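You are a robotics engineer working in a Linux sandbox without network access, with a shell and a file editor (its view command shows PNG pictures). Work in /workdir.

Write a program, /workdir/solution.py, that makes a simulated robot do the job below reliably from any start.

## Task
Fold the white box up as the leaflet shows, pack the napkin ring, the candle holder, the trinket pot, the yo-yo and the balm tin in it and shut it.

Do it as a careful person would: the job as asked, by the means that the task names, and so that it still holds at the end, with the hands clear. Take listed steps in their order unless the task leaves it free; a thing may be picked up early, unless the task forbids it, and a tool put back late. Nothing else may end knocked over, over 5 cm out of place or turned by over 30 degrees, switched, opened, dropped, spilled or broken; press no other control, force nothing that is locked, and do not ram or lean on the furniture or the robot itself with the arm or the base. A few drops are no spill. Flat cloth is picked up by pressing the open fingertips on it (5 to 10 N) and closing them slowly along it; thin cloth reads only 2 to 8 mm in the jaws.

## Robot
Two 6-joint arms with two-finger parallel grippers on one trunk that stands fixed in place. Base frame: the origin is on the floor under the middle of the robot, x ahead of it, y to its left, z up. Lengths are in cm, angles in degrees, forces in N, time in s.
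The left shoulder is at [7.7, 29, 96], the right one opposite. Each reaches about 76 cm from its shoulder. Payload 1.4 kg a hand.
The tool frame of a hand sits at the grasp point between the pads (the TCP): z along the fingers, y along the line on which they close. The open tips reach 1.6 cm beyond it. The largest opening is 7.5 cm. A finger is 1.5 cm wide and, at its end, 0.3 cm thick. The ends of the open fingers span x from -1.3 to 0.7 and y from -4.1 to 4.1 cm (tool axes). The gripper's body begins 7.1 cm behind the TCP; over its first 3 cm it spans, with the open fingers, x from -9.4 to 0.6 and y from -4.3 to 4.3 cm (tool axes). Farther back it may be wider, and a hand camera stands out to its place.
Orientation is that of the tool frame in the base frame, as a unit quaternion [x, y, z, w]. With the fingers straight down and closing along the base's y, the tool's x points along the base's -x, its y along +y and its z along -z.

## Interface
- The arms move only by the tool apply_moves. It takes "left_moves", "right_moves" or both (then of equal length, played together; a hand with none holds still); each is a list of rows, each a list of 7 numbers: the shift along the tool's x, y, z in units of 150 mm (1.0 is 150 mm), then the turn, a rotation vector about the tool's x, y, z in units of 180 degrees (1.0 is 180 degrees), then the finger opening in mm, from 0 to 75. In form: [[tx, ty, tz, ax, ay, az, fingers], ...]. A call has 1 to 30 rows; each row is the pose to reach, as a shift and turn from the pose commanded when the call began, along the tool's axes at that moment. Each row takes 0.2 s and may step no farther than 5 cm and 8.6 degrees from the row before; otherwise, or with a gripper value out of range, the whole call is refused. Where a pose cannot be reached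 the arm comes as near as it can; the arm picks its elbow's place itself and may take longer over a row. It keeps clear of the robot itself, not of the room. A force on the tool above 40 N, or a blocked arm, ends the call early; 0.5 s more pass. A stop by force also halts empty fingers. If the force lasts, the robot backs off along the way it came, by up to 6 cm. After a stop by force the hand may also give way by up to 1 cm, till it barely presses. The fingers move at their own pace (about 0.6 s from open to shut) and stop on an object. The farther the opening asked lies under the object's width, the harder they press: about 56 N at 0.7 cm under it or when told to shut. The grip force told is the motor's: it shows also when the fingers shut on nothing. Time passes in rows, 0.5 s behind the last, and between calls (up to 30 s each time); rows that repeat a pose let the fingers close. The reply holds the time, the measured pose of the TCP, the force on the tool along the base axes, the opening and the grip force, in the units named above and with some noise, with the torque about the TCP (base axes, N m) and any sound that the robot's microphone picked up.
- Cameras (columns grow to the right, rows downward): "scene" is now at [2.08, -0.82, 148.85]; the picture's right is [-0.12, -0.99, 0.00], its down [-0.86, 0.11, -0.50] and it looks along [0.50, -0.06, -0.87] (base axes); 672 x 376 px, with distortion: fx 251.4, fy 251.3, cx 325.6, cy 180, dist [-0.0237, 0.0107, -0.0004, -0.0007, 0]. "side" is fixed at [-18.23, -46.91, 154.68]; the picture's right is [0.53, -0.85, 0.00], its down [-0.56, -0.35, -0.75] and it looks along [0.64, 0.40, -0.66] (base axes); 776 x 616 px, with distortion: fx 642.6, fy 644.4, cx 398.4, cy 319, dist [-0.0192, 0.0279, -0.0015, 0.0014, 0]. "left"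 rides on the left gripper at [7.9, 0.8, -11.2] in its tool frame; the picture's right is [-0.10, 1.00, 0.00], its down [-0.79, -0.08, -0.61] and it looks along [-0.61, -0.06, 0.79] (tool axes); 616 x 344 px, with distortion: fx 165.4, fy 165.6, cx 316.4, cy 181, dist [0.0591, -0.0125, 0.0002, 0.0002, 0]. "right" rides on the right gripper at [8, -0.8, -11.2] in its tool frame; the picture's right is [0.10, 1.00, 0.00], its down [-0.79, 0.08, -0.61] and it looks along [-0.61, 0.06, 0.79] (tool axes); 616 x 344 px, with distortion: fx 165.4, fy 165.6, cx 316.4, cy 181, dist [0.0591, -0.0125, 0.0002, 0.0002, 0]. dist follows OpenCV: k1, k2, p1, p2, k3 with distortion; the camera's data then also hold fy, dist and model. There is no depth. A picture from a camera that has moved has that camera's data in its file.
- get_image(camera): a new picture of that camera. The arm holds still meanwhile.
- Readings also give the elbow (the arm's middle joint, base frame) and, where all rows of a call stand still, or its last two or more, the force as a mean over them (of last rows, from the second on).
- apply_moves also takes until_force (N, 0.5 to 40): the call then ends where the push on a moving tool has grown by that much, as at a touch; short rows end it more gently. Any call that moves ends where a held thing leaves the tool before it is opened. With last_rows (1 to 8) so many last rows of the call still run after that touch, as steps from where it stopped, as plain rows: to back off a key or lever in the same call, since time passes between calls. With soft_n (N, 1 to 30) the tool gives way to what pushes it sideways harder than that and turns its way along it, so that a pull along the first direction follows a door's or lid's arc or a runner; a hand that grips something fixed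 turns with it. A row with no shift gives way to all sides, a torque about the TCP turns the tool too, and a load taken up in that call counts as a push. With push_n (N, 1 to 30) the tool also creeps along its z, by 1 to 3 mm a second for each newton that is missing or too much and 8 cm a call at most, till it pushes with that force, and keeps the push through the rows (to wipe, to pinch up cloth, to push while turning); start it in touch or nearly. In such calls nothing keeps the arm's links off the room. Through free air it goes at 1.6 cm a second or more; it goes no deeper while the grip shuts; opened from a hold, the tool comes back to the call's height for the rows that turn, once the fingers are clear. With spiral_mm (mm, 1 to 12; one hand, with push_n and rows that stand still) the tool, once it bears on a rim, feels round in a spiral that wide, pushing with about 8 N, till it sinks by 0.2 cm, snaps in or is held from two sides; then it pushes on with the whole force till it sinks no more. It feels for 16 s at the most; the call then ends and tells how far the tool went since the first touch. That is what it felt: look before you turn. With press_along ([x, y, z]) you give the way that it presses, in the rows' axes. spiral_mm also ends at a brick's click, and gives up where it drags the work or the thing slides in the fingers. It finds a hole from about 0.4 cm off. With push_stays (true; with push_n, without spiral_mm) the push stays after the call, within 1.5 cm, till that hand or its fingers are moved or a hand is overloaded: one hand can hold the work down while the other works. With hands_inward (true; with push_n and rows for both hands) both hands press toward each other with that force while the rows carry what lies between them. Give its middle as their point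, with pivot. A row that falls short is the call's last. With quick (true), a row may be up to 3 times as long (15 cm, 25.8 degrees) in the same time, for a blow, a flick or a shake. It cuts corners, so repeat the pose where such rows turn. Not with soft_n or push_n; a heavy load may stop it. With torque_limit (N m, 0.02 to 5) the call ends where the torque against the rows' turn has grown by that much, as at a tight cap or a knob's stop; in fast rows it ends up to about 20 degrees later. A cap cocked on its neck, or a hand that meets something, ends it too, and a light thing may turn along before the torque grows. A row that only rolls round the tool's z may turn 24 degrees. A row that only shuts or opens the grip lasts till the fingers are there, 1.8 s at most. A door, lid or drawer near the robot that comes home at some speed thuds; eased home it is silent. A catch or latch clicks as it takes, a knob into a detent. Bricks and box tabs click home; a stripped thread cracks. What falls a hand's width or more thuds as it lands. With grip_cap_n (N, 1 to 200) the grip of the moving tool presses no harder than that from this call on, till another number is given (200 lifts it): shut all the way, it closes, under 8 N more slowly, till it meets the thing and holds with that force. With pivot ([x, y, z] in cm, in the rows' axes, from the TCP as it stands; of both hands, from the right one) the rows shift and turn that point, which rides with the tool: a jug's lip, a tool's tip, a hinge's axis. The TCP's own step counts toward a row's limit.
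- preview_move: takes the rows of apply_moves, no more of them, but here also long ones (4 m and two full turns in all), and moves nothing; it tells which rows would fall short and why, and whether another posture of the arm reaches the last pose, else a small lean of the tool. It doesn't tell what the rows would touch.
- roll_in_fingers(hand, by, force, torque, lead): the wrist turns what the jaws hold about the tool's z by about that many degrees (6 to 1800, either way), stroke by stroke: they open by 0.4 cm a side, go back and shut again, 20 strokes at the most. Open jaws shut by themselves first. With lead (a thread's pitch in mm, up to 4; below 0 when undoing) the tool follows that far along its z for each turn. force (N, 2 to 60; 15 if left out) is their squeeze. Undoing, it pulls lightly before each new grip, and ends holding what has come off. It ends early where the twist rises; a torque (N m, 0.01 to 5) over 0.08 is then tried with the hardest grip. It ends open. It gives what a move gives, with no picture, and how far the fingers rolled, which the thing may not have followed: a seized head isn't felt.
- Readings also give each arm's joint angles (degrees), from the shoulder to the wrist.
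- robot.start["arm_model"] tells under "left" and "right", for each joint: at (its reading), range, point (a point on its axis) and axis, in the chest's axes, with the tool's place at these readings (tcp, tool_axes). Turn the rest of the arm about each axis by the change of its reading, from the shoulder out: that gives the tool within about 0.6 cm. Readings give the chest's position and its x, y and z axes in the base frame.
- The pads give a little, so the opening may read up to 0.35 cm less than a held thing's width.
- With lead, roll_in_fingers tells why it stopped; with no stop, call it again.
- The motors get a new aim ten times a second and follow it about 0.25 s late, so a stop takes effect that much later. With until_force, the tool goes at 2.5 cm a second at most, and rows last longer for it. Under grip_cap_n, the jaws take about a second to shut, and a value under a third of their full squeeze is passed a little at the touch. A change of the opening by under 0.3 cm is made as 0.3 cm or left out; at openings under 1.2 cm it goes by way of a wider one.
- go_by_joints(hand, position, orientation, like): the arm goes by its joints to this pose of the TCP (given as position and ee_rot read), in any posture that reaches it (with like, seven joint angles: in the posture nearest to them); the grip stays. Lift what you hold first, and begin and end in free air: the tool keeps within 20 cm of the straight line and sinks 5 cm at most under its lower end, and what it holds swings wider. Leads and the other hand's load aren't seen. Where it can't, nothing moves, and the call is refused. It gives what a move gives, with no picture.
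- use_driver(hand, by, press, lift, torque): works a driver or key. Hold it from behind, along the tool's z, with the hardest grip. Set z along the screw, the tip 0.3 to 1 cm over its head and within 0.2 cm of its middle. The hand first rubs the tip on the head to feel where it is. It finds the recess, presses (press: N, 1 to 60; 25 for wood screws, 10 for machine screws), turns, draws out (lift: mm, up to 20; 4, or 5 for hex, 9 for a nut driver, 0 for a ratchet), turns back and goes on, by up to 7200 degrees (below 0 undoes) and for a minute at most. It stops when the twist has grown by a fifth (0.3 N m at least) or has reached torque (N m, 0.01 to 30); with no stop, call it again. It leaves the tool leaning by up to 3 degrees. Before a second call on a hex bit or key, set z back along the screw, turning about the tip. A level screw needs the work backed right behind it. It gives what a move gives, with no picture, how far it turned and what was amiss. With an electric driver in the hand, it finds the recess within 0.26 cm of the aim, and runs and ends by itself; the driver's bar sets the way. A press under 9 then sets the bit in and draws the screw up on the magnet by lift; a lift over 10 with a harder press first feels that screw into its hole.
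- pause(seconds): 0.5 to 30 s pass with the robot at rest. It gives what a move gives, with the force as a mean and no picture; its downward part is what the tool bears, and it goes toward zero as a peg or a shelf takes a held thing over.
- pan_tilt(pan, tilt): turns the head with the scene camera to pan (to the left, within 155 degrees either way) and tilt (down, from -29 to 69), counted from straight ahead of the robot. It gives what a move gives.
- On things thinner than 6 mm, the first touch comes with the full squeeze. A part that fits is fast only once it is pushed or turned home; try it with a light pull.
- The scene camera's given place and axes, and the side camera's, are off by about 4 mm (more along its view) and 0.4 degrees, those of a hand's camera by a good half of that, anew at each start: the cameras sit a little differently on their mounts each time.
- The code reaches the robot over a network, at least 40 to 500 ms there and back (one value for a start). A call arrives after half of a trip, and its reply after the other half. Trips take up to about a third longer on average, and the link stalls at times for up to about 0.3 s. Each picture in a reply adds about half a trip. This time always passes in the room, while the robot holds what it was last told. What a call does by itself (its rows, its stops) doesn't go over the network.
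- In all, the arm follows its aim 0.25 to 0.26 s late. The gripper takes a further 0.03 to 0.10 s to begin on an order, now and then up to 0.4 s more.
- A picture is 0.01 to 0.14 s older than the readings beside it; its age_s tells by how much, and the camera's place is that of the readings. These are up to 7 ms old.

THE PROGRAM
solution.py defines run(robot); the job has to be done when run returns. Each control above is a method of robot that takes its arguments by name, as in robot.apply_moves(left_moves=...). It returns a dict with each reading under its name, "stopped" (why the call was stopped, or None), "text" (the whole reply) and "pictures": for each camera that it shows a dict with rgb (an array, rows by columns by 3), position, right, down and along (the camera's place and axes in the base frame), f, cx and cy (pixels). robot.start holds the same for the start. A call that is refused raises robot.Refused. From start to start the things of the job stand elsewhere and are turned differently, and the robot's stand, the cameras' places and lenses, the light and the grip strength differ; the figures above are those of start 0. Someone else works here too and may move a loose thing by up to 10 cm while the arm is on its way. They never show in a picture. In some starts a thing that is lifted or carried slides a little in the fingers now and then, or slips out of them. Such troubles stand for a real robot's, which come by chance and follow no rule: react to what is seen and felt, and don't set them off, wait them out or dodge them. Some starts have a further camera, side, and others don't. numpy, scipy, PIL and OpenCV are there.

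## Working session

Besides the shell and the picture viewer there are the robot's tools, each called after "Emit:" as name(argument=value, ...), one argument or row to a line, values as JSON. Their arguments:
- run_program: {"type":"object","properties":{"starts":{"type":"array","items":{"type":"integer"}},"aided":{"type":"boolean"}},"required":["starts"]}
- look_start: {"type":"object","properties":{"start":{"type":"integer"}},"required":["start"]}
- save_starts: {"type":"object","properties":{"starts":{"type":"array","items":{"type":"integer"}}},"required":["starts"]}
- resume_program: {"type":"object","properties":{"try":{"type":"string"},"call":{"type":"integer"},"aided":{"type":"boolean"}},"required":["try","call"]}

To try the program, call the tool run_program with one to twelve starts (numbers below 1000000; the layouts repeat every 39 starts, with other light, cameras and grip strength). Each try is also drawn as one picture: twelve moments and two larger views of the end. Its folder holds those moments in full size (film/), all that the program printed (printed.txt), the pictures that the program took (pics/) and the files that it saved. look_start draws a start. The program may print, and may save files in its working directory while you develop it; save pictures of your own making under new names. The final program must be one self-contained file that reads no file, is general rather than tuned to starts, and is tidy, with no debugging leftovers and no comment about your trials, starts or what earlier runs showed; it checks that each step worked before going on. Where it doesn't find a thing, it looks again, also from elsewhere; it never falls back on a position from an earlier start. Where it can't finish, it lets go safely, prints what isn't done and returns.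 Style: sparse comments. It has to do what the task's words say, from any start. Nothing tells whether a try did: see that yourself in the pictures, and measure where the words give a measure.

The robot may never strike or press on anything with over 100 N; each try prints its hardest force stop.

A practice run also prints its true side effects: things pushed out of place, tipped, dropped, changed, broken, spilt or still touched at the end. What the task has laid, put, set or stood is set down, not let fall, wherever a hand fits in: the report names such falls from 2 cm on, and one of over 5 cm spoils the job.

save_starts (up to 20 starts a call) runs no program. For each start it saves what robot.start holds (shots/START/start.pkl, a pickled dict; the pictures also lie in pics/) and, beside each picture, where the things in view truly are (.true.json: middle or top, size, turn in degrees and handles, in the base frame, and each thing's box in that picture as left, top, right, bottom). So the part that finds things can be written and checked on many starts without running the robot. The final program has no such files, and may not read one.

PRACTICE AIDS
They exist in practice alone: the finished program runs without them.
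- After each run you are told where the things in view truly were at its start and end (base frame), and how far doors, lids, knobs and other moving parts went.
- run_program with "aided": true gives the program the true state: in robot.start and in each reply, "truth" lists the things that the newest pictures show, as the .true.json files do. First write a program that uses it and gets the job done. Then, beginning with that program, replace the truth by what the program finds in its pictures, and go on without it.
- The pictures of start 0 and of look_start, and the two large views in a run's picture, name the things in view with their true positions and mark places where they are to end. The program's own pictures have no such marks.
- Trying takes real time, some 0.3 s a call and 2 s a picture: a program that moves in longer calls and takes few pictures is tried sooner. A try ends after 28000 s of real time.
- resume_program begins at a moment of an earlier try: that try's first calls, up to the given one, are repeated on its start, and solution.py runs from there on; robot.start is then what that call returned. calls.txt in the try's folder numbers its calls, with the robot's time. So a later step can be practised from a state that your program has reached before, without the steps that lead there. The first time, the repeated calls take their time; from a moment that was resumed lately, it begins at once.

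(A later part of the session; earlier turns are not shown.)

Emit:
run_program(
  starts=[0,4,11,14,16,17,18,19,20,22,23,24],
  aided=true,
)

```text
start 0: the program ran to its end; ended at 1054 s after 658 calls; force stops 0; side effects: none; picture: runs/070_start0/film.png
truly, at the start (base frame, cm): white box middle [45.8, 22.2, 74.1], turned -25.0 degrees; napkin ring middle [34.7, -6.4, 75.0], turned -59.0 degrees; white box inside top [45.9, 22.3, 74.3], turned -25.0 degrees; candle holder middle [42.4, -19.1, 75.0], turned 174.0 degrees; trinket pot middle [59.0, -1.2, 75.1], turned 97.0 degrees; yo-yo middle [56.8, -10.9, 75.1], turned 91.0 degrees; balm tin middle [64.0, -11.3, 74.9], turned 112.0 degrees; white box left front ear middle [32.1, 17.1, 74.1], turned to -0.0 degrees (shut 90.0, open 0.0); white box inner wall middle [38.9, 7.5, 74.1], turned to -0.0 degrees (shut 90.0, open 0.0); white box wall top middle [40.1, 10.1, 74.1], turned to -0.0 degrees (shut 90.0, open 0.0); white box front wall middle [41.3, 12.7, 74.1], turned to -0.0 degrees (shut 90.0, open 0.0); white box left side middle [36.6, 26.6, 74.1], turned to -0.0 degrees (shut 90.0, open 0.0); white box right front ear middle [50.5, 8.3, 74.1], turned to -0.0 degrees (shut 90.0, open 0.0); white box right side middle [55.1, 17.8, 74.1], turned to -0.0 degrees (shut 90.0, open 0.0); white box left back ear middle [41.1, 36.0, 74.1], turned to 0.0 degrees (shut 90.0, open 0.0); white box back wall middle [50.4, 31.6, 74.1], turned to -0.0 degrees (shut 90.0, open 0.0)
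truly, at the end (base frame, cm): white box middle [38.6, -2.5, 74.1], turned -1.0 degrees; napkin ring middle [34.9, -6.3, 75.3], turned -18.0 degrees; white box inside top [38.6, -2.3, 74.3], turned -1.0 degrees; candle holder middle [42.5, -5.6, 75.3], turned -118.0 degrees; trinket pot middle [38.1, -1.2, 75.4], turned 157.0 degrees; yo-yo middle [35.2, 2.5, 75.4], turned 150.0 degrees; balm tin middle [42.4, 2.5, 75.2], turned -177.0 degrees; white box wall top middle [38.4, -10.1, 79.3], turned to 85.0 degrees (shut 90.0, open 0.0); white box left front ear middle [33.7, -10.0, 76.7], turned to 89.6 degrees (shut 90.0, open 0.0); white box front wall middle [38.4, -10.4, 76.7], turned to 89.5 degrees (shut 90.0, open 0.0); white box inner wall middle [38.5, -9.7, 76.8], turned to 94.2 degrees (shut 90.0, open 0.0)
truly, parts that move: white box left front ear turns from 90 (shut) to 0 (open) degrees: -0 at the start, -71.2 to 164.5 on the way, 89.6 at the end; white box inner wall turns from 90 (shut) to 0 (open) degrees: -0 at the start, -0 to 126.5 on the way, 94.2 at the end; white box wall top turns from 90 (shut) to 0 (open) degrees: -0 at the start, -1.6 to 89.9 on the way, 85 at the end; white box front wall turns from 90 (shut) to 0 (open) degrees: -0 at the start, -0.5 to 90.5 on the way, 89.5 at the end; white box left side turns from 90 (shut) to 0 (open) degrees: -0 at the start, -0 to 159 on the way, 89 at the end; white box right front ear turns from 90 (shut) to 0 (open) degrees: -0 at the start, -73.8 to 165.9 on the way, 89.6 at the end; white box right side turns from 90 (shut) to 0 (open) degrees: -0 at the start, -0 to 159.7 on the way, 89.1 at the end; white box left back ear turns from 90 (shut) to 0 (open) degrees: 0 at the start, -71.2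 to 164.4 on the way, 89.5 at the end
The box is folded, packed and shut.

start 4: the program ran to its end; ended at 1162 s after 718 calls; force stops 0; side effects: none; picture: runs/070_start4/film.png
truly, at the start (base frame, cm): white box middle [44.5, 25.3, 74.1], turned 37.0 degrees; napkin ring middle [41.9, -13.8, 75.0], turned -27.0 degrees; white box inside top [44.4, 25.4, 74.3], turned 37.0 degrees; candle holder middle [55.2, -9.6, 75.0], turned -18.0 degrees; trinket pot middle [31.6, 4.7, 75.1], turned -36.0 degrees; yo-yo middle [39.9, 2.4, 75.1], turned -169.0 degrees; balm tin middle [29.6, -9.2, 74.9], turned -145.0 degrees; white box left side middle [36.3, 19.1, 74.1], turned to -0.0 degrees (shut 90.0, open 0.0); white box left back ear middle [30.0, 27.4, 74.1], turned to 0.0 degrees (shut 90.0, open 0.0); white box left front ear middle [42.7, 10.7, 74.1], turned to -0.0 degrees (shut 90.0, open 0.0); white box back wall middle [38.1, 33.6, 74.1], turned to -0.0 degrees (shut 90.0, open 0.0); white box front wall middle [50.8, 16.9, 74.1], turned to -0.0 degrees (shut 90.0, open 0.0); white box left lid wing middle [24.6, 36.2, 74.1], turned to 0.0 degrees (shut 90.0, open 0.0); white box wall top middle [52.6, 14.6, 74.1], turned to -0.0 degrees (shut 90.0, open 0.0); white box inner wall middle [54.3, 12.4, 74.1], turned to -0.0 degrees (shut 90.0, open 0.0); white box right side middle [52.6, 31.5, 74.1], turned to -0.0 degrees (shut 90.0, open 0.0)
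truly, at the end (base frame, cm): white box middle [38.8, -2.0, 74.1], turned 2.0 degrees; napkin ring middle [35.3, -6.4, 75.3], turned 41.0 degrees; white box inside top [38.8, -1.8, 74.3], turned 2.0 degrees; candle holder middle [42.8, -5.3, 75.3], turned 48.0 degrees; trinket pot middle [38.4, -1.3, 75.4], turned 2.0 degrees; yo-yo middle [35.1, 2.4, 75.4], turned -127.0 degrees; balm tin middle [42.5, 2.7, 75.2], turned -111.0 degrees; white box wall top middle [39.1, -9.6, 79.3], turned to 85.0 degrees (shut 90.0, open 0.0); white box left front ear middle [34.3, -9.8, 76.7], turned to 89.6 degrees (shut 90.0, open 0.0); white box front wall middle [39.1, -9.9, 76.7], turned to 89.5 degrees (shut 90.0, open 0.0); white box inner wall middle [39.0, -9.2, 76.8], turned to 94.2 degrees (shut 90.0, open 0.0); white box lid flap middle [39.0, -8.8, 77.3], turned to 87.5 degrees (shut 90.0, open 0.0)
truly, parts that move: white box left side turns from 90 (shut) to 0 (open) degrees: -0 at the start, -0 to 155.7 on the way, 89 at the end; white box left back ear turns from 90 (shut) to 0 (open) degrees: 0 at the start, -61.2 to 165.8 on the way, 89.5 at the end; white box left front ear turns from 90 (shut) to 0 (open) degrees: -0 at the start, -61.2 to 164.9 on the way, 89.6 at the end; white box back wall turns from 90 (shut) to 0 (open) degrees: -0 at the start, -0.2 to 90.5 on the way, 89.1 at the end; white box front wall turns from 90 (shut) to 0 (open) degrees: -0 at the start, -0.3 to 90.5 on the way, 89.5 at the end; white box left lid wing turns from 90 (shut) to 0 (open) degrees: 0 at the start, 0 to 172 on the way, 91.7 at the end; white box wall top turns from 90 (shut) to 0 (open) degrees: -0 at the start, -0.8 to 89.9 on the way, 85 at the end; white box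 inner wall turns from 90 (shut) to 0 (open) degrees: -0 at the start, -0 to 127.1 on the way, 94.2 at the end
The box is folded, packed and shut.

start 11: the program ran to its end; ended at 1131 s after 640 calls; force stops 0; side effects: none; picture: runs/070_start11/film.png
truly, at the start (base frame, cm): white box middle [39.6, 16.5, 74.1], turned -30.0 degrees; napkin ring middle [45.8, -22.6, 75.0], turned 144.0 degrees; white box inside top [39.7, 16.7, 74.3], turned -30.0 degrees; candle holder middle [29.2, -15.4, 75.0], turned 82.0 degrees; trinket pot middle [35.6, -24.1, 75.1], turned -53.0 degrees; yo-yo middle [50.0, -12.5, 75.1], turned 48.0 degrees; balm tin middle [31.3, -7.0, 74.9], turned 131.0 degrees; white box front wall middle [34.3, 7.5, 74.1], turned to -0.0 degrees (shut 90.0, open 0.0); white box wall top middle [32.8, 5.0, 74.1], turned to -0.0 degrees (shut 90.0, open 0.0); white box inner wall middle [31.4, 2.5, 74.1], turned to -0.0 degrees (shut 90.0, open 0.0); white box left front ear middle [25.5, 12.6, 74.1], turned to -0.0 degrees (shut 90.0, open 0.0); white box left side middle [30.7, 21.7, 74.1], turned to -0.0 degrees (shut 90.0, open 0.0); white box right front ear middle [43.1, 2.3, 74.1], turned to -0.0 degrees (shut 90.0, open 0.0); white box right side middle [48.4, 11.4, 74.1], turned to -0.0 degrees (shut 90.0, open 0.0); white box back wall middle [44.8, 25.6, 74.1], turned to -0.0 degrees (shut 90.0, open 0.0); white box left back ear middle [36.0, 30.7, 74.1], turned to 0.0 degrees (shut 90.0, open 0.0)
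truly, at the end (base frame, cm): white box middle [37.9, -1.4, 74.1], turned 0.0 degrees; napkin ring middle [34.2, -5.7, 75.3], turned -142.0 degrees; white box inside top [37.9, -1.3, 74.3], turned 0.0 degrees; candle holder middle [41.7, -4.7, 75.3], turned 121.0 degrees; trinket pot middle [37.6, -0.3, 75.4], turned 26.0 degrees; yo-yo middle [34.5, 3.6, 75.4], turned 108.0 degrees; balm tin middle [41.7, 3.1, 75.2], turned 177.0 degrees; white box wall top middle [37.9, -9.0, 79.3], turned to 84.5 degrees (shut 90.0, open 0.0); white box left front ear middle [33.1, -9.0, 76.7], turned to 89.6 degrees (shut 90.0, open 0.0); white box front wall middle [37.9, -9.4, 76.7], turned to 89.5 degrees (shut 90.0, open 0.0); white box inner wall middle [37.9, -8.6, 76.8], turned to 94.7 degrees (shut 90.0, open 0.0); white box lid flap middle [37.9, -8.2, 76.9], turned to 87.4 degrees (shut 90.0, open 0.0)
truly, parts that move: white box front wall turns from 90 (shut) to 0 (open) degrees: -0 at the start, -0.3 to 90.5 on the way, 89.5 at the end; white box wall top turns from 90 (shut) to 0 (open) degrees: -0 at the start, -0.8 to 89.8 on the way, 84.5 at the end; white box inner wall turns from 90 (shut) to 0 (open) degrees: -0 at the start, -0 to 127 on the way, 94.7 at the end; white box left front ear turns from 90 (shut) to 0 (open) degrees: -0 at the start, -63.3 to 166.2 on the way, 89.6 at the end; white box left side turns from 90 (shut) to 0 (open) degrees: -0 at the start, -0 to 156.8 on the way, 89 at the end; white box right front ear turns from 90 (shut) to 0 (open) degrees: -0 at the start, -65.5 to 165.9 on the way, 89.6 at the end; white box right side turns from 90 (shut) to 0 (open) degrees: -0 at the start, -0 to 157.4 on the way, 89.3 at the end; white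 box back wall turns from 90 (shut) to 0 (open) degrees: -0 at the start, -0.2 to 90.5 on the way, 88.5 at the end
The box is folded, packed and shut.

start 14: the program ran to its end; ended at 1074 s after 644 calls; force stops 0; side effects: none; picture: runs/070_start14/film.png
truly, at the start (base frame, cm): white box middle [50.3, 19.4, 74.1], turned 8.0 degrees; napkin ring middle [61.0, -18.7, 75.0], turned 159.0 degrees; white box inside top [50.3, 19.6, 74.3], turned 8.0 degrees; candle holder middle [41.1, -8.7, 75.0], turned 68.0 degrees; trinket pot middle [55.6, -6.6, 75.1], turned 16.0 degrees; yo-yo middle [35.9, 1.2, 75.1], turned -36.0 degrees; balm tin middle [62.0, 4.1, 74.9], turned 61.0 degrees; white box left side middle [40.2, 18.1, 74.1], turned to -0.0 degrees (shut 90.0, open 0.0); white box left back ear middle [38.8, 28.4, 74.1], turned to 0.0 degrees (shut 90.0, open 0.0); white box left front ear middle [41.5, 7.7, 74.1], turned to -0.0 degrees (shut 90.0, open 0.0); white box back wall middle [48.9, 29.8, 74.1], turned to -0.0 degrees (shut 90.0, open 0.0); white box front wall middle [51.6, 9.0, 74.1], turned to -0.0 degrees (shut 90.0, open 0.0); white box wall top middle [52.0, 6.1, 74.1], turned to -0.0 degrees (shut 90.0, open 0.0); white box left lid wing middle [38.5, 38.8, 74.1], turned to 0.0 degrees (shut 90.0, open 0.0); white box inner wall middle [52.4, 3.3, 74.1], turned to -0.0 degrees (shut 90.0, open 0.0); white box lid middle [47.6, 39.6, 74.1], turned to 0.0 degrees (shut 90.0, open 0.0)
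truly, at the end (base frame, cm): white box middle [39.5, -0.6, 74.1], turned -2.0 degrees; napkin ring middle [35.5, -4.7, 75.3], turned -130.0 degrees; white box inside top [39.5, -0.5, 74.3], turned -2.0 degrees; candle holder middle [43.0, -4.0, 75.3], turned 118.0 degrees; trinket pot middle [38.9, 0.1, 75.4], turned 79.0 degrees; yo-yo middle [36.2, 4.1, 75.4], turned -13.0 degrees; balm tin middle [43.1, 4.3, 75.2], turned 121.0 degrees; white box wall top middle [39.3, -8.2, 79.3], turned to 84.1 degrees (shut 90.0, open 0.0); white box left front ear middle [34.5, -8.0, 76.7], turned to 89.6 degrees (shut 90.0, open 0.0); white box front wall middle [39.3, -8.6, 76.7], turned to 89.5 degrees (shut 90.0, open 0.0)
truly, parts that move: white box left side turns from 90 (shut) to 0 (open) degrees: -0 at the start, -0 to 160.2 on the way, 89.3 at the end; white box left back ear turns from 90 (shut) to 0 (open) degrees: 0 at the start, -74.7 to 164.1 on the way, 89.5 at the end; white box left front ear turns from 90 (shut) to 0 (open) degrees: -0 at the start, -74.7 to 164.4 on the way, 89.6 at the end; white box back wall turns from 90 (shut) to 0 (open) degrees: -0 at the start, -0.2 to 90.5 on the way, 87.5 at the end; white box front wall turns from 90 (shut) to 0 (open) degrees: -0 at the start, -0.4 to 90.5 on the way, 89.5 at the end; white box wall top turns from 90 (shut) to 0 (open) degrees: -0 at the start, -0.9 to 90.1 on the way, 84.1 at the end; white box left lid wing turns from 90 (shut) to 0 (open) degrees: 0 at the start, 0 to 172 on the way, 91.2 at the end; white box inner wall turns from 90 (shut) to 0 (open) degrees: -0 at the start, -0 to 127.6 on the way, 95.1 at the end
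The box is folded, packed and shut.

start 16: the program ran to its end; ended at 1099 s after 689 calls; force stops 0; side effects: none; picture: runs/070_start16/film.png
truly, at the start (base frame, cm): white box middle [38.7, 12.3, 74.1], turned 34.0 degrees; napkin ring middle [41.2, -27.9, 75.0], turned 173.0 degrees; white box inside top [38.6, 12.4, 74.3], turned 34.0 degrees; candle holder middle [48.4, -14.5, 75.0], turned -20.0 degrees; trinket pot middle [28.3, -7.6, 75.1], turned -2.0 degrees; yo-yo middle [59.2, -11.1, 75.1], turned 44.0 degrees; balm tin middle [35.5, -13.6, 74.9], turned -153.0 degrees; white box left side middle [30.2, 6.6, 74.1], turned to -0.0 degrees (shut 90.0, open 0.0); white box left back ear middle [24.5, 15.3, 74.1], turned to 0.0 degrees (shut 90.0, open 0.0); white box left front ear middle [36.0, -2.1, 74.1], turned to -0.0 degrees (shut 90.0, open 0.0); white box back wall middle [32.9, 21.0, 74.1], turned to -0.0 degrees (shut 90.0, open 0.0); white box front wall middle [44.5, 3.6, 74.1], turned to -0.0 degrees (shut 90.0, open 0.0); white box wall top middle [46.1, 1.2, 74.1], turned to -0.0 degrees (shut 90.0, open 0.0); white box right side middle [47.2, 17.9, 74.1], turned to -0.0 degrees (shut 90.0, open 0.0); white box inner wall middle [47.7, -1.2, 74.1], turned to -0.0 degrees (shut 90.0, open 0.0); white box right back ear middle [41.4, 26.6, 74.1], turned to 0.0 degrees (shut 90.0, open 0.0)
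truly, at the end (base frame, cm): white box middle [38.8, -3.0, 74.1], turned -2.0 degrees; napkin ring middle [35.0, -7.0, 75.3], turned -109.0 degrees; white box inside top [38.8, -2.8, 74.3], turned -2.0 degrees; candle holder middle [42.3, -6.9, 75.3], turned 48.0 degrees; trinket pot middle [39.4, -1.8, 75.4], turned 27.0 degrees; yo-yo middle [35.3, 1.5, 75.4], turned 109.0 degrees; balm tin middle [42.8, 1.7, 75.2], turned -94.0 degrees; new sleeve middle [34.0, 80.0, 77.0], turned -90.0 degrees; white box wall top middle [38.6, -10.6, 79.3], turned to 85.7 degrees (shut 90.0, open 0.0); white box left front ear middle [33.9, -10.5, 76.7], turned to 89.6 degrees (shut 90.0, open 0.0); white box front wall middle [38.6, -10.9, 76.7], turned to 89.5 degrees (shut 90.0, open 0.0); white box inner wall middle [38.6, -10.3, 76.8], turned to 94.7 degrees (shut 90.0, open 0.0); white box lid flap middle [38.6, -9.8, 77.0], turned to 85.5 degrees (shut 90.0, open 0.0)
truly, parts that move: white box left side turns from 90 (shut) to 0 (open) degrees: -0 at the start, -0 to 158.8 on the way, 89.6 at the end; white box left back ear turns from 90 (shut) to 0 (open) degrees: 0 at the start, -70.4 to 165.2 on the way, 89.5 at the end; white box left front ear turns from 90 (shut) to 0 (open) degrees: -0 at the start, -70.4 to 164.1 on the way, 89.6 at the end; white box back wall turns from 90 (shut) to 0 (open) degrees: -0 at the start, -0.2 to 90.5 on the way, 88.1 at the end; white box front wall turns from 90 (shut) to 0 (open) degrees: -0 at the start, -0.2 to 90.6 on the way, 89.5 at the end; white box wall top turns from 90 (shut) to 0 (open) degrees: -0 at the start, -0.7 to 91.2 on the way, 85.7 at the end; white box right side turns from 90 (shut) to 0 (open) degrees: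 -0 at the start, -0 to 159.2 on the way, 89.6 at the end; white box inner wall turns from 90 (shut) to 0 (open) degrees: -0 at the start, -0 to 127.5 on the way, 94.7 at the end
The box is folded, packed and shut.

start 17: the program ran to its end; ended at 1248 s after 653 calls; force stops 0; side effects: none; picture: runs/070_start17/film.png
truly, at the start (base frame, cm): white box middle [50.7, 19.2, 74.1], turned -11.0 degrees; napkin ring middle [49.5, -8.1, 75.0], turned 144.0 degrees; white box inside top [50.7, 19.3, 74.3], turned -11.0 degrees; candle holder middle [62.2, -20.7, 75.0], turned -106.0 degrees; trinket pot middle [37.5, -11.6, 75.1], turned -17.0 degrees; yo-yo middle [46.6, -16.7, 75.1], turned 144.0 degrees; balm tin middle [63.4, -1.6, 74.9], turned -77.0 degrees; white box left front ear middle [38.7, 10.8, 74.1], turned to -0.0 degrees (shut 90.0, open 0.0); white box left side middle [40.6, 21.1, 74.1], turned to -0.0 degrees (shut 90.0, open 0.0); white box wall top middle [48.2, 6.0, 74.1], turned to -0.0 degrees (shut 90.0, open 0.0); white box inner wall middle [47.6, 3.2, 74.1], turned to -0.0 degrees (shut 90.0, open 0.0); white box front wall middle [48.7, 8.9, 74.1], turned to -0.0 degrees (shut 90.0, open 0.0); white box left back ear middle [42.6, 31.3, 74.1], turned to 0.0 degrees (shut 90.0, open 0.0); white box right front ear middle [58.7, 6.9, 74.1], turned to -0.0 degrees (shut 90.0, open 0.0); white box back wall middle [52.7, 29.5, 74.1], turned to -0.0 degrees (shut 90.0, open 0.0); white box right side middle [60.7, 17.2, 74.1], turned to -0.0 degrees (shut 90.0, open 0.0)
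truly, at the end (base frame, cm): white box middle [39.3, -2.2, 74.1], turned -2.0 degrees; napkin ring middle [35.5, -6.4, 75.3], turned -155.0 degrees; white box inside top [39.3, -2.0, 74.3], turned -2.0 degrees; candle holder middle [43.0, -5.7, 75.3], turned -28.0 degrees; trinket pot middle [38.8, -1.4, 75.4], turned 43.0 degrees; yo-yo middle [35.9, 2.5, 75.4], turned -147.0 degrees; balm tin middle [42.9, 2.6, 75.2], turned -19.0 degrees; white box wall top middle [39.0, -9.8, 79.3], turned to 85.4 degrees (shut 90.0, open 0.0); white box left front ear middle [34.3, -9.6, 76.7], turned to 89.6 degrees (shut 90.0, open 0.0); white box front wall middle [39.0, -10.1, 76.7], turned to 89.5 degrees (shut 90.0, open 0.0); white box inner wall middle [39.0, -9.4, 76.8], turned to 94.4 degrees (shut 90.0, open 0.0); white box lid flap middle [39.0, -9.0, 77.1], turned to 86.4 degrees (shut 90.0, open 0.0)
truly, parts that move: white box left front ear turns from 90 (shut) to 0 (open) degrees: -0 at the start, -74.7 to 163.3 on the way, 89.6 at the end; white box left side turns from 90 (shut) to 0 (open) degrees: -0 at the start, -0 to 160.1 on the way, 89.6 at the end; white box wall top turns from 90 (shut) to 0 (open) degrees: -0 at the start, -1 to 90.1 on the way, 85.4 at the end; white box inner wall turns from 90 (shut) to 0 (open) degrees: -0 at the start, -0 to 130.7 on the way, 94.4 at the end; white box front wall turns from 90 (shut) to 0 (open) degrees: -0 at the start, -0.3 to 90.5 on the way, 89.5 at the end; white box left back ear turns from 90 (shut) to 0 (open) degrees: 0 at the start, -74.7 to 164.9 on the way, 89.5 at the end; white box right front ear turns from 90 (shut) to 0 (open) degrees: -0 at the start, -63 to 166.6 on the way, 89.6 at the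 end; white box back wall turns from 90 (shut) to 0 (open) degrees: -0 at the start, -0.2 to 90.5 on the way, 87.5 at the end
The box is folded, packed and shut.

start 18: the program ran to its end; ended at 1136 s after 614 calls; force stops 0; side effects: none; picture: runs/070_start18/film.png
truly, at the start (base frame, cm): white box middle [43.2, 14.3, 74.1], turned 0.0 degrees; napkin ring middle [43.9, -11.1, 75.0], turned 19.0 degrees; white box inside top [43.2, 14.5, 74.3], turned 0.0 degrees; candle holder middle [39.9, -19.8, 75.0], turned 83.0 degrees; trinket pot middle [32.2, -21.1, 75.1], turned 50.0 degrees; yo-yo middle [50.5, -20.5, 75.1], turned 174.0 degrees; balm tin middle [53.4, -11.1, 74.9], turned 50.0 degrees; white box left front ear middle [32.9, 3.9, 74.1], turned to -0.0 degrees (shut 90.0, open 0.0); white box left side middle [33.0, 14.4, 74.1], turned to -0.0 degrees (shut 90.0, open 0.0); white box front wall middle [43.1, 3.8, 74.1], turned to -0.0 degrees (shut 90.0, open 0.0); white box wall top middle [43.1, 1.0, 74.1], turned to -0.0 degrees (shut 90.0, open 0.0); white box inner wall middle [43.1, -1.9, 74.1], turned to -0.0 degrees (shut 90.0, open 0.0); white box left back ear middle [33.0, 24.8, 74.1], turned to 0.0 degrees (shut 90.0, open 0.0); white box back wall middle [43.2, 24.8, 74.1], turned to -0.0 degrees (shut 90.0, open 0.0); white box right front ear middle [53.3, 3.8, 74.1], turned to -0.0 degrees (shut 90.0, open 0.0); white box right side middle [53.4, 14.3, 74.1], turned to -0.0 degrees (shut 90.0, open 0.0)
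truly, at the end (base frame, cm): white box middle [39.4, -1.9, 74.1], turned 1.0 degrees; napkin ring middle [35.9, -5.9, 75.3], turned 74.0 degrees; white box inside top [39.4, -1.7, 74.3], turned 1.0 degrees; candle holder middle [43.2, -5.5, 75.3], turned 156.0 degrees; trinket pot middle [39.6, -0.7, 75.4], turned 92.0 degrees; yo-yo middle [36.0, 2.9, 75.4], turned -110.0 degrees; balm tin middle [42.9, 3.2, 75.2], turned 120.0 degrees; white box wall top middle [39.5, -9.5, 79.3], turned to 84.9 degrees (shut 90.0, open 0.0); white box left front ear middle [34.7, -9.5, 76.7], turned to 89.6 degrees (shut 90.0, open 0.0); white box front wall middle [39.5, -9.8, 76.7], turned to 89.5 degrees (shut 90.0, open 0.0); white box inner wall middle [39.5, -9.1, 76.8], turned to 94.3 degrees (shut 90.0, open 0.0); white box lid flap middle [39.5, -8.7, 76.6], turned to 87.6 degrees (shut 90.0, open 0.0)
truly, parts that move: white box left front ear turns from 90 (shut) to 0 (open) degrees: -0 at the start, -56.2 to 165.8 on the way, 89.6 at the end; white box left side turns from 90 (shut) to 0 (open) degrees: -0 at the start, -0 to 154.9 on the way, 89 at the end; white box front wall turns from 90 (shut) to 0 (open) degrees: -0 at the start, -0.4 to 90.5 on the way, 89.5 at the end; white box wall top turns from 90 (shut) to 0 (open) degrees: -0 at the start, -0.7 to 90.5 on the way, 84.9 at the end; white box inner wall turns from 90 (shut) to 0 (open) degrees: -0 at the start, -0 to 127 on the way, 94.3 at the end; white box left back ear turns from 90 (shut) to 0 (open) degrees: 0 at the start, -56.2 to 166.7 on the way, 89.6 at the end; white box back wall turns from 90 (shut) to 0 (open) degrees: -0 at the start, -0.9 to 90.5 on the way, 89.7 at the end; white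 box right front ear turns from 90 (shut) to 0 (open) degrees: -0 at the start, -70.3 to 166.3 on the way, 89.6 at the end
The box is folded, packed and shut.

start 19: the program ran to its end; ended at 1136 s after 631 calls; force stops 0; side effects: none; picture: runs/070_start19/film.png
truly, at the start (base frame, cm): white box middle [49.7, 16.1, 74.1], turned 8.0 degrees; napkin ring middle [60.4, -8.0, 75.0], turned -54.0 degrees; white box inside top [49.7, 16.3, 74.3], turned 8.0 degrees; candle holder middle [51.2, -10.5, 75.0], turned 150.0 degrees; trinket pot middle [36.2, -8.3, 75.1], turned -103.0 degrees; yo-yo middle [40.3, -18.6, 75.1], turned -33.0 degrees; balm tin middle [65.1, -16.7, 74.9], turned 174.0 degrees; white box left side middle [39.6, 14.6, 74.1], turned to -0.0 degrees (shut 90.0, open 0.0); white box left front ear middle [41.2, 4.2, 74.1], turned to -0.0 degrees (shut 90.0, open 0.0); white box left back ear middle [38.1, 24.9, 74.1], turned to 0.0 degrees (shut 90.0, open 0.0); white box front wall middle [51.3, 5.7, 74.1], turned to -0.0 degrees (shut 90.0, open 0.0); white box wall top middle [51.7, 2.9, 74.1], turned to -0.0 degrees (shut 90.0, open 0.0); white box back wall middle [48.2, 26.4, 74.1], turned to -0.0 degrees (shut 90.0, open 0.0); white box inner wall middle [52.1, 0.0, 74.1], turned to -0.0 degrees (shut 90.0, open 0.0); white box left lid wing middle [37.6, 35.3, 74.1], turned to 0.0 degrees (shut 90.0, open 0.0); white box right side middle [59.8, 17.6, 74.1], turned to -0.0 degrees (shut 90.0, open 0.0)
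truly, at the end (base frame, cm): white box middle [40.1, -2.6, 74.1], turned -2.0 degrees; napkin ring middle [36.5, -6.1, 75.3], turned 5.0 degrees; white box inside top [40.1, -2.4, 74.3], turned -2.0 degrees; candle holder middle [43.8, -6.1, 75.3], turned -151.0 degrees; trinket pot middle [39.9, -1.7, 75.4], turned -52.0 degrees; yo-yo middle [36.6, 2.2, 75.4], turned 30.0 degrees; balm tin middle [43.7, 2.3, 75.2], turned -114.0 degrees; white box wall top middle [39.8, -10.2, 79.3], turned to 82.3 degrees (shut 90.0, open 0.0); white box left front ear middle [35.0, -10.0, 76.7], turned to 89.6 degrees (shut 90.0, open 0.0); white box front wall middle [39.8, -10.5, 76.7], turned to 89.5 degrees (shut 90.0, open 0.0); white box inner wall middle [39.8, -9.8, 76.8], turned to 96.9 degrees (shut 90.0, open 0.0); white box lid flap middle [39.8, -9.4, 76.7], turned to 86.7 degrees (shut 90.0, open 0.0)
truly, parts that move: white box left side turns from 90 (shut) to 0 (open) degrees: -0 at the start, -0 to 158.2 on the way, 88.9 at the end; white box left front ear turns from 90 (shut) to 0 (open) degrees: -0 at the start, -67.3 to 165 on the way, 89.6 at the end; white box left back ear turns from 90 (shut) to 0 (open) degrees: 0 at the start, -67.2 to 164 on the way, 89.5 at the end; white box front wall turns from 90 (shut) to 0 (open) degrees: -0 at the start, -0.3 to 90.5 on the way, 89.5 at the end; white box wall top turns from 90 (shut) to 0 (open) degrees: -0 at the start, -1 to 87.2 on the way, 82.3 at the end; white box back wall turns from 90 (shut) to 0 (open) degrees: -0 at the start, -0.5 to 90.5 on the way, 88.5 at the end; white box inner wall turns from 90 (shut) to 0 (open) degrees: -0 at the start, -0 to 126.8 on the way, 96.9 at the end; white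 box left lid wing turns from 90 (shut) to 0 (open) degrees: 0 at the start, 0 to 172 on the way, 92.1 at the end
The box is folded, packed and shut.

start 20: the program ran to its end; ended at 987 s after 635 calls; force stops 0; side effects: none; picture: runs/070_start20/film.png
truly, at the start (base frame, cm): white box middle [51.7, 9.2, 74.1], turned 19.0 degrees; napkin ring middle [35.5, -16.5, 75.0], turned 91.0 degrees; white box inside top [51.6, 9.3, 74.3], turned 19.0 degrees; candle holder middle [37.5, -25.0, 75.0], turned 19.0 degrees; trinket pot middle [47.7, -22.6, 75.1], turned 126.0 degrees; yo-yo middle [37.3, -8.2, 75.1], turned -179.0 degrees; balm tin middle [60.9, -17.9, 74.9], turned 10.0 degrees; white box left side middle [42.0, 5.9, 74.1], turned to -0.0 degrees (shut 90.0, open 0.0); white box left back ear middle [38.7, 15.8, 74.1], turned to 0.0 degrees (shut 90.0, open 0.0); white box left front ear middle [45.4, -4.0, 74.1], turned to -0.0 degrees (shut 90.0, open 0.0); white box left lid wing middle [36.4, 25.9, 74.1], turned to 0.0 degrees (shut 90.0, open 0.0); white box back wall middle [48.3, 19.1, 74.1], turned to -0.0 degrees (shut 90.0, open 0.0); white box front wall middle [55.0, -0.8, 74.1], turned to -0.0 degrees (shut 90.0, open 0.0); white box lid middle [45.2, 28.5, 74.1], turned to 0.0 degrees (shut 90.0, open 0.0); white box wall top middle [56.0, -3.5, 74.1], turned to -0.0 degrees (shut 90.0, open 0.0); white box inner wall middle [56.9, -6.2, 74.1], turned to -0.0 degrees (shut 90.0, open 0.0)
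truly, at the end (base frame, cm): white box middle [39.5, -1.3, 74.1], turned 0.0 degrees; napkin ring middle [35.7, -5.7, 75.3], turned 159.0 degrees; white box inside top [39.5, -1.1, 74.3], turned 0.0 degrees; candle holder middle [43.1, -5.1, 75.3], turned 96.0 degrees; trinket pot middle [39.9, -0.5, 75.4], turned -154.0 degrees; yo-yo middle [35.9, 2.8, 75.4], turned -129.0 degrees; balm tin middle [43.1, 3.3, 75.2], turned 88.0 degrees; white box wall top middle [39.5, -8.9, 79.3], turned to 85.5 degrees (shut 90.0, open 0.0); white box left front ear middle [34.8, -8.9, 76.7], turned to 89.6 degrees (shut 90.0, open 0.0); white box front wall middle [39.5, -9.2, 76.7], turned to 89.4 degrees (shut 90.0, open 0.0); white box inner wall middle [39.5, -8.5, 76.8], turned to 93.6 degrees (shut 90.0, open 0.0); white box lid flap middle [39.5, -8.1, 76.8], turned to 85.9 degrees (shut 90.0, open 0.0)
truly, parts that move: white box left side turns from 90 (shut) to 0 (open) degrees: -0 at the start, -0 to 158.7 on the way, 89.1 at the end; white box left back ear turns from 90 (shut) to 0 (open) degrees: 0 at the start, -70.4 to 163.7 on the way, 89.4 at the end; white box left front ear turns from 90 (shut) to 0 (open) degrees: -0 at the start, -70.4 to 164.4 on the way, 89.6 at the end; white box left lid wing turns from 90 (shut) to 0 (open) degrees: 0 at the start, 0 to 172 on the way, 90.8 at the end; white box back wall turns from 90 (shut) to 0 (open) degrees: -0 at the start, -0.2 to 90.5 on the way, 87 at the end; white box front wall turns from 90 (shut) to 0 (open) degrees: -0 at the start, -0.3 to 90.5 on the way, 89.4 at the end; white box lid turns from 90 (shut) to 0 (open) degrees: 0 at the start, -0.1 to 93.9 on the way, 93.9 at the end; white box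 wall top turns from 90 (shut) to 0 (open) degrees: -0 at the start, -1.2 to 91 on the way, 85.5 at the end
The box is folded, packed and shut.

start 22: the program ran to its end; ended at 1116 s after 667 calls; force stops 0; side effects: none; picture: runs/070_start22/film.png
truly, at the start (base frame, cm): white box middle [43.5, 17.8, 74.1], turned 34.0 degrees; napkin ring middle [32.3, -8.5, 75.0], turned 74.0 degrees; white box inside top [43.4, 18.0, 74.3], turned 34.0 degrees; candle holder middle [28.0, -20.9, 75.0], turned -160.0 degrees; trinket pot middle [46.2, -21.7, 75.1], turned -135.0 degrees; yo-yo middle [31.8, -1.0, 75.1], turned 104.0 degrees; balm tin middle [47.4, -12.4, 74.9], turned -121.0 degrees; white box left side middle [35.1, 12.1, 74.1], turned to -0.0 degrees (shut 90.0, open 0.0); white box left back ear middle [29.3, 20.7, 74.1], turned to 0.0 degrees (shut 90.0, open 0.0); white box left front ear middle [41.0, 3.4, 74.1], turned to -0.0 degrees (shut 90.0, open 0.0); white box back wall middle [37.7, 26.5, 74.1], turned to -0.0 degrees (shut 90.0, open 0.0); white box left lid wing middle [24.3, 29.9, 74.1], turned to 0.0 degrees (shut 90.0, open 0.0); white box front wall middle [49.4, 9.2, 74.1], turned to -0.0 degrees (shut 90.0, open 0.0); white box wall top middle [51.0, 6.8, 74.1], turned to -0.0 degrees (shut 90.0, open 0.0); white box lid middle [32.1, 34.7, 74.1], turned to 0.0 degrees (shut 90.0, open 0.0); white box right side middle [52.0, 23.6, 74.1], turned to -0.0 degrees (shut 90.0, open 0.0)
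truly, at the end (base frame, cm): white box middle [40.0, -1.7, 74.1], turned 1.0 degrees; napkin ring middle [36.5, -6.5, 75.3], turned 104.0 degrees; white box inside top [40.0, -1.6, 74.3], turned 1.0 degrees; candle holder middle [43.9, -5.1, 75.3], turned -143.0 degrees; trinket pot middle [39.4, -0.9, 75.4], turned -55.0 degrees; yo-yo middle [36.6, 2.9, 75.4], turned 142.0 degrees; balm tin middle [43.7, 3.3, 75.2], turned -58.0 degrees; white box wall top middle [40.2, -9.3, 79.3], turned to 84.4 degrees (shut 90.0, open 0.0); white box left front ear middle [35.4, -9.4, 76.8], turned to 89.6 degrees (shut 90.0, open 0.0); white box lid flap middle [40.1, -8.4, 78.8], turned to 91.2 degrees (shut 90.0, open 0.0); white box front wall middle [40.2, -9.7, 76.7], turned to 89.5 degrees (shut 90.0, open 0.0); white box inner wall middle [40.1, -8.9, 76.8], turned to 94.7 degrees (shut 90.0, open 0.0)
truly, parts that move: white box left side turns from 90 (shut) to 0 (open) degrees: -0 at the start, -0 to 159 on the way, 89 at the end; white box left back ear turns from 90 (shut) to 0 (open) degrees: 0 at the start, -71.2 to 164 on the way, 89.4 at the end; white box left front ear turns from 90 (shut) to 0 (open) degrees: -0 at the start, -71.3 to 163 on the way, 89.6 at the end; white box back wall turns from 90 (shut) to 0 (open) degrees: -0 at the start, -0.2 to 90.5 on the way, 87 at the end; white box left lid wing turns from 90 (shut) to 0 (open) degrees: 0 at the start, 0 to 172 on the way, 91.7 at the end; white box front wall turns from 90 (shut) to 0 (open) degrees: -0 at the start, -0.3 to 90.5 on the way, 89.5 at the end; white box wall top turns from 90 (shut) to 0 (open) degrees: -0 at the start, -1.1 to 90.1 on the way, 84.4 at the end; white box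 lid turns from 90 (shut) to 0 (open) degrees: 0 at the start, -0.2 to 87.9 on the way, 86.6 at the end
The box is folded, packed and shut.

start 23: the program ran to its end; ended at 1147 s after 675 calls; force stops 0; side effects: none; picture: runs/070_start23/film.png
truly, at the start (base frame, cm): white box middle [43.7, 20.6, 74.2], turned -16.0 degrees; napkin ring middle [40.7, -20.5, 75.0], turned 1.0 degrees; white box inside top [43.7, 20.7, 74.3], turned -16.0 degrees; candle holder middle [57.5, -6.5, 75.0], turned 123.0 degrees; trinket pot middle [36.9, 0.9, 75.1], turned 176.0 degrees; yo-yo middle [60.4, 7.4, 75.1], turned -99.0 degrees; balm tin middle [52.0, -23.0, 74.9], turned -37.0 degrees; white box left front ear middle [30.9, 13.4, 74.2], turned to 0.0 degrees (shut 90.0, open 0.0); white box inner wall middle [39.1, 5.0, 74.1], turned to 0.0 degrees (shut 90.0, open 0.0); white box left side middle [33.9, 23.4, 74.2], turned to -0.0 degrees (shut 90.0, open 0.0); white box wall top middle [39.9, 7.7, 74.1], turned to 0.0 degrees (shut 90.0, open 0.0); white box front wall middle [40.7, 10.5, 74.2], turned to -0.0 degrees (shut 90.0, open 0.0); white box left back ear middle [36.8, 33.4, 74.1], turned to 0.0 degrees (shut 90.0, open 0.0); white box right front ear middle [50.5, 7.6, 74.2], turned to -0.0 degrees (shut 90.0, open 0.0); white box back wall middle [46.6, 30.6, 74.2], turned to 0.0 degrees (shut 90.0, open 0.0); white box right side middle [53.5, 17.7, 74.2], turned to -0.0 degrees (shut 90.0, open 0.0)
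truly, at the end (base frame, cm): white box middle [40.0, -2.0, 74.1], turned 0.0 degrees; napkin ring middle [36.3, -5.8, 75.3], turned 68.0 degrees; white box inside top [40.0, -1.8, 74.3], turned 0.0 degrees; candle holder middle [43.9, -5.3, 75.3], turned 180.0 degrees; trinket pot middle [39.3, -1.6, 75.4], turned -140.0 degrees; yo-yo middle [36.3, 2.2, 75.4], turned -47.0 degrees; balm tin middle [43.4, 3.0, 75.2], turned 45.0 degrees; white box wall top middle [40.0, -9.6, 79.3], turned to 83.6 degrees (shut 90.0, open 0.0); white box left front ear middle [35.2, -9.5, 76.7], turned to 89.6 degrees (shut 90.0, open 0.0); white box front wall middle [40.0, -9.9, 76.7], turned to 89.5 degrees (shut 90.0, open 0.0); white box inner wall middle [40.0, -9.2, 76.8], turned to 95.5 degrees (shut 90.0, open 0.0); white box lid flap middle [40.0, -8.7, 77.1], turned to 87.0 degrees (shut 90.0, open 0.0)
truly, parts that move: white box left front ear turns from 90 (shut) to 0 (open) degrees: 0 at the start, -69.9 to 165.6 on the way, 89.6 at the end; white box inner wall turns from 90 (shut) to 0 (open) degrees: 0 at the start, 0 to 126.5 on the way, 95.5 at the end; white box left side turns from 90 (shut) to 0 (open) degrees: -0 at the start, -0 to 158.7 on the way, 89 at the end; white box wall top turns from 90 (shut) to 0 (open) degrees: 0 at the start, -0.5 to 89.4 on the way, 83.6 at the end; white box front wall turns from 90 (shut) to 0 (open) degrees: -0 at the start, -0.4 to 90.5 on the way, 89.5 at the end; white box left back ear turns from 90 (shut) to 0 (open) degrees: 0 at the start, -69.9 to 162.8 on the way, 89.5 at the end; white box right front ear turns from 90 (shut) to 0 (open) degrees: -0 at the start, -63.5 to 166 on the way, 89.6 at the end; white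 box back wall turns from 90 (shut) to 0 (open) degrees: 0 at the start, -0.3 to 90.5 on the way, 88.1 at the end
The box is folded, packed and shut.

start 24: the program ran to its end; ended at 1250 s after 691 calls; force stops 0; side effects: none; picture: runs/070_start24/film.png
truly, at the start (base frame, cm): white box middle [48.0, 15.1, 74.1], turned 3.0 degrees; napkin ring middle [31.7, 1.1, 75.0], turned 100.0 degrees; white box inside top [48.0, 15.3, 74.3], turned 3.0 degrees; candle holder middle [35.8, -12.3, 75.0], turned -22.0 degrees; trinket pot middle [70.0, 12.7, 75.1], turned 82.0 degrees; yo-yo middle [69.1, -5.1, 75.1], turned -44.0 degrees; balm tin middle [47.0, -9.4, 74.9], turned -179.0 degrees; white box left side middle [37.8, 14.5, 74.1], turned to -0.0 degrees (shut 90.0, open 0.0); white box left back ear middle [37.2, 24.9, 74.1], turned to 0.0 degrees (shut 90.0, open 0.0); white box left front ear middle [38.4, 4.0, 74.1], turned to -0.0 degrees (shut 90.0, open 0.0); white box back wall middle [47.3, 25.6, 74.1], turned to -0.0 degrees (shut 90.0, open 0.0); white box front wall middle [48.6, 4.7, 74.1], turned to -0.0 degrees (shut 90.0, open 0.0); white box left lid wing middle [37.6, 35.3, 74.1], turned to 0.0 degrees (shut 90.0, open 0.0); white box wall top middle [48.8, 1.8, 74.1], turned to -0.0 degrees (shut 90.0, open 0.0); white box inner wall middle [49.0, -1.1, 74.1], turned to -0.0 degrees (shut 90.0, open 0.0); white box lid middle [46.8, 35.5, 74.1], turned to 0.0 degrees (shut 90.0, open 0.0)
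truly, at the end (base frame, cm): white box middle [39.1, -3.7, 74.1], turned -3.0 degrees; napkin ring middle [35.2, -8.1, 75.3], turned 125.0 degrees; white box inside top [39.1, -3.5, 74.3], turned -3.0 degrees; candle holder middle [42.6, -7.6, 75.3], turned 29.0 degrees; trinket pot middle [38.7, -2.9, 75.4], turned 118.0 degrees; yo-yo middle [35.8, 1.3, 75.4], turned 16.0 degrees; balm tin middle [42.9, 1.2, 75.2], turned -118.0 degrees; white box wall top middle [38.8, -11.3, 79.3], turned to 82.4 degrees (shut 90.0, open 0.0); white box left front ear middle [34.0, -11.0, 76.8], turned to 89.6 degrees (shut 90.0, open 0.0); white box lid flap middle [38.8, -10.4, 79.0], turned to 91.5 degrees (shut 90.0, open 0.0); white box front wall middle [38.7, -11.6, 76.7], turned to 89.5 degrees (shut 90.0, open 0.0); white box inner wall middle [38.8, -10.9, 76.8], turned to 96.7 degrees (shut 90.0, open 0.0); white box right front ear middle [43.5, -11.5, 76.7], turned to 89.6 degrees (shut 90.0, open 0.0)
truly, parts that move: white box left side turns from 90 (shut) to 0 (open) degrees: -0 at the start, -0 to 158 on the way, 89 at the end; white box left back ear turns from 90 (shut) to 0 (open) degrees: 0 at the start, -67.3 to 164.1 on the way, 89.4 at the end; white box left front ear turns from 90 (shut) to 0 (open) degrees: -0 at the start, -67.3 to 164.8 on the way, 89.6 at the end; white box back wall turns from 90 (shut) to 0 (open) degrees: -0 at the start, -0.3 to 90.5 on the way, 87.1 at the end; white box front wall turns from 90 (shut) to 0 (open) degrees: -0 at the start, -0.3 to 90.5 on the way, 89.5 at the end; white box left lid wing turns from 90 (shut) to 0 (open) degrees: 0 at the start, 0 to 172 on the way, 94 at the end; white box wall top turns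 from 90 (shut) to 0 (open) degrees: -0 at the start, -0.6 to 89.8 on the way, 82.4 at the end; white box inner wall turns from 90 (shut) to 0 (open) degrees: -0 at the start, -0 to 127.5 on the way, 96.7 at the end
The box is folded, packed and shut.
```

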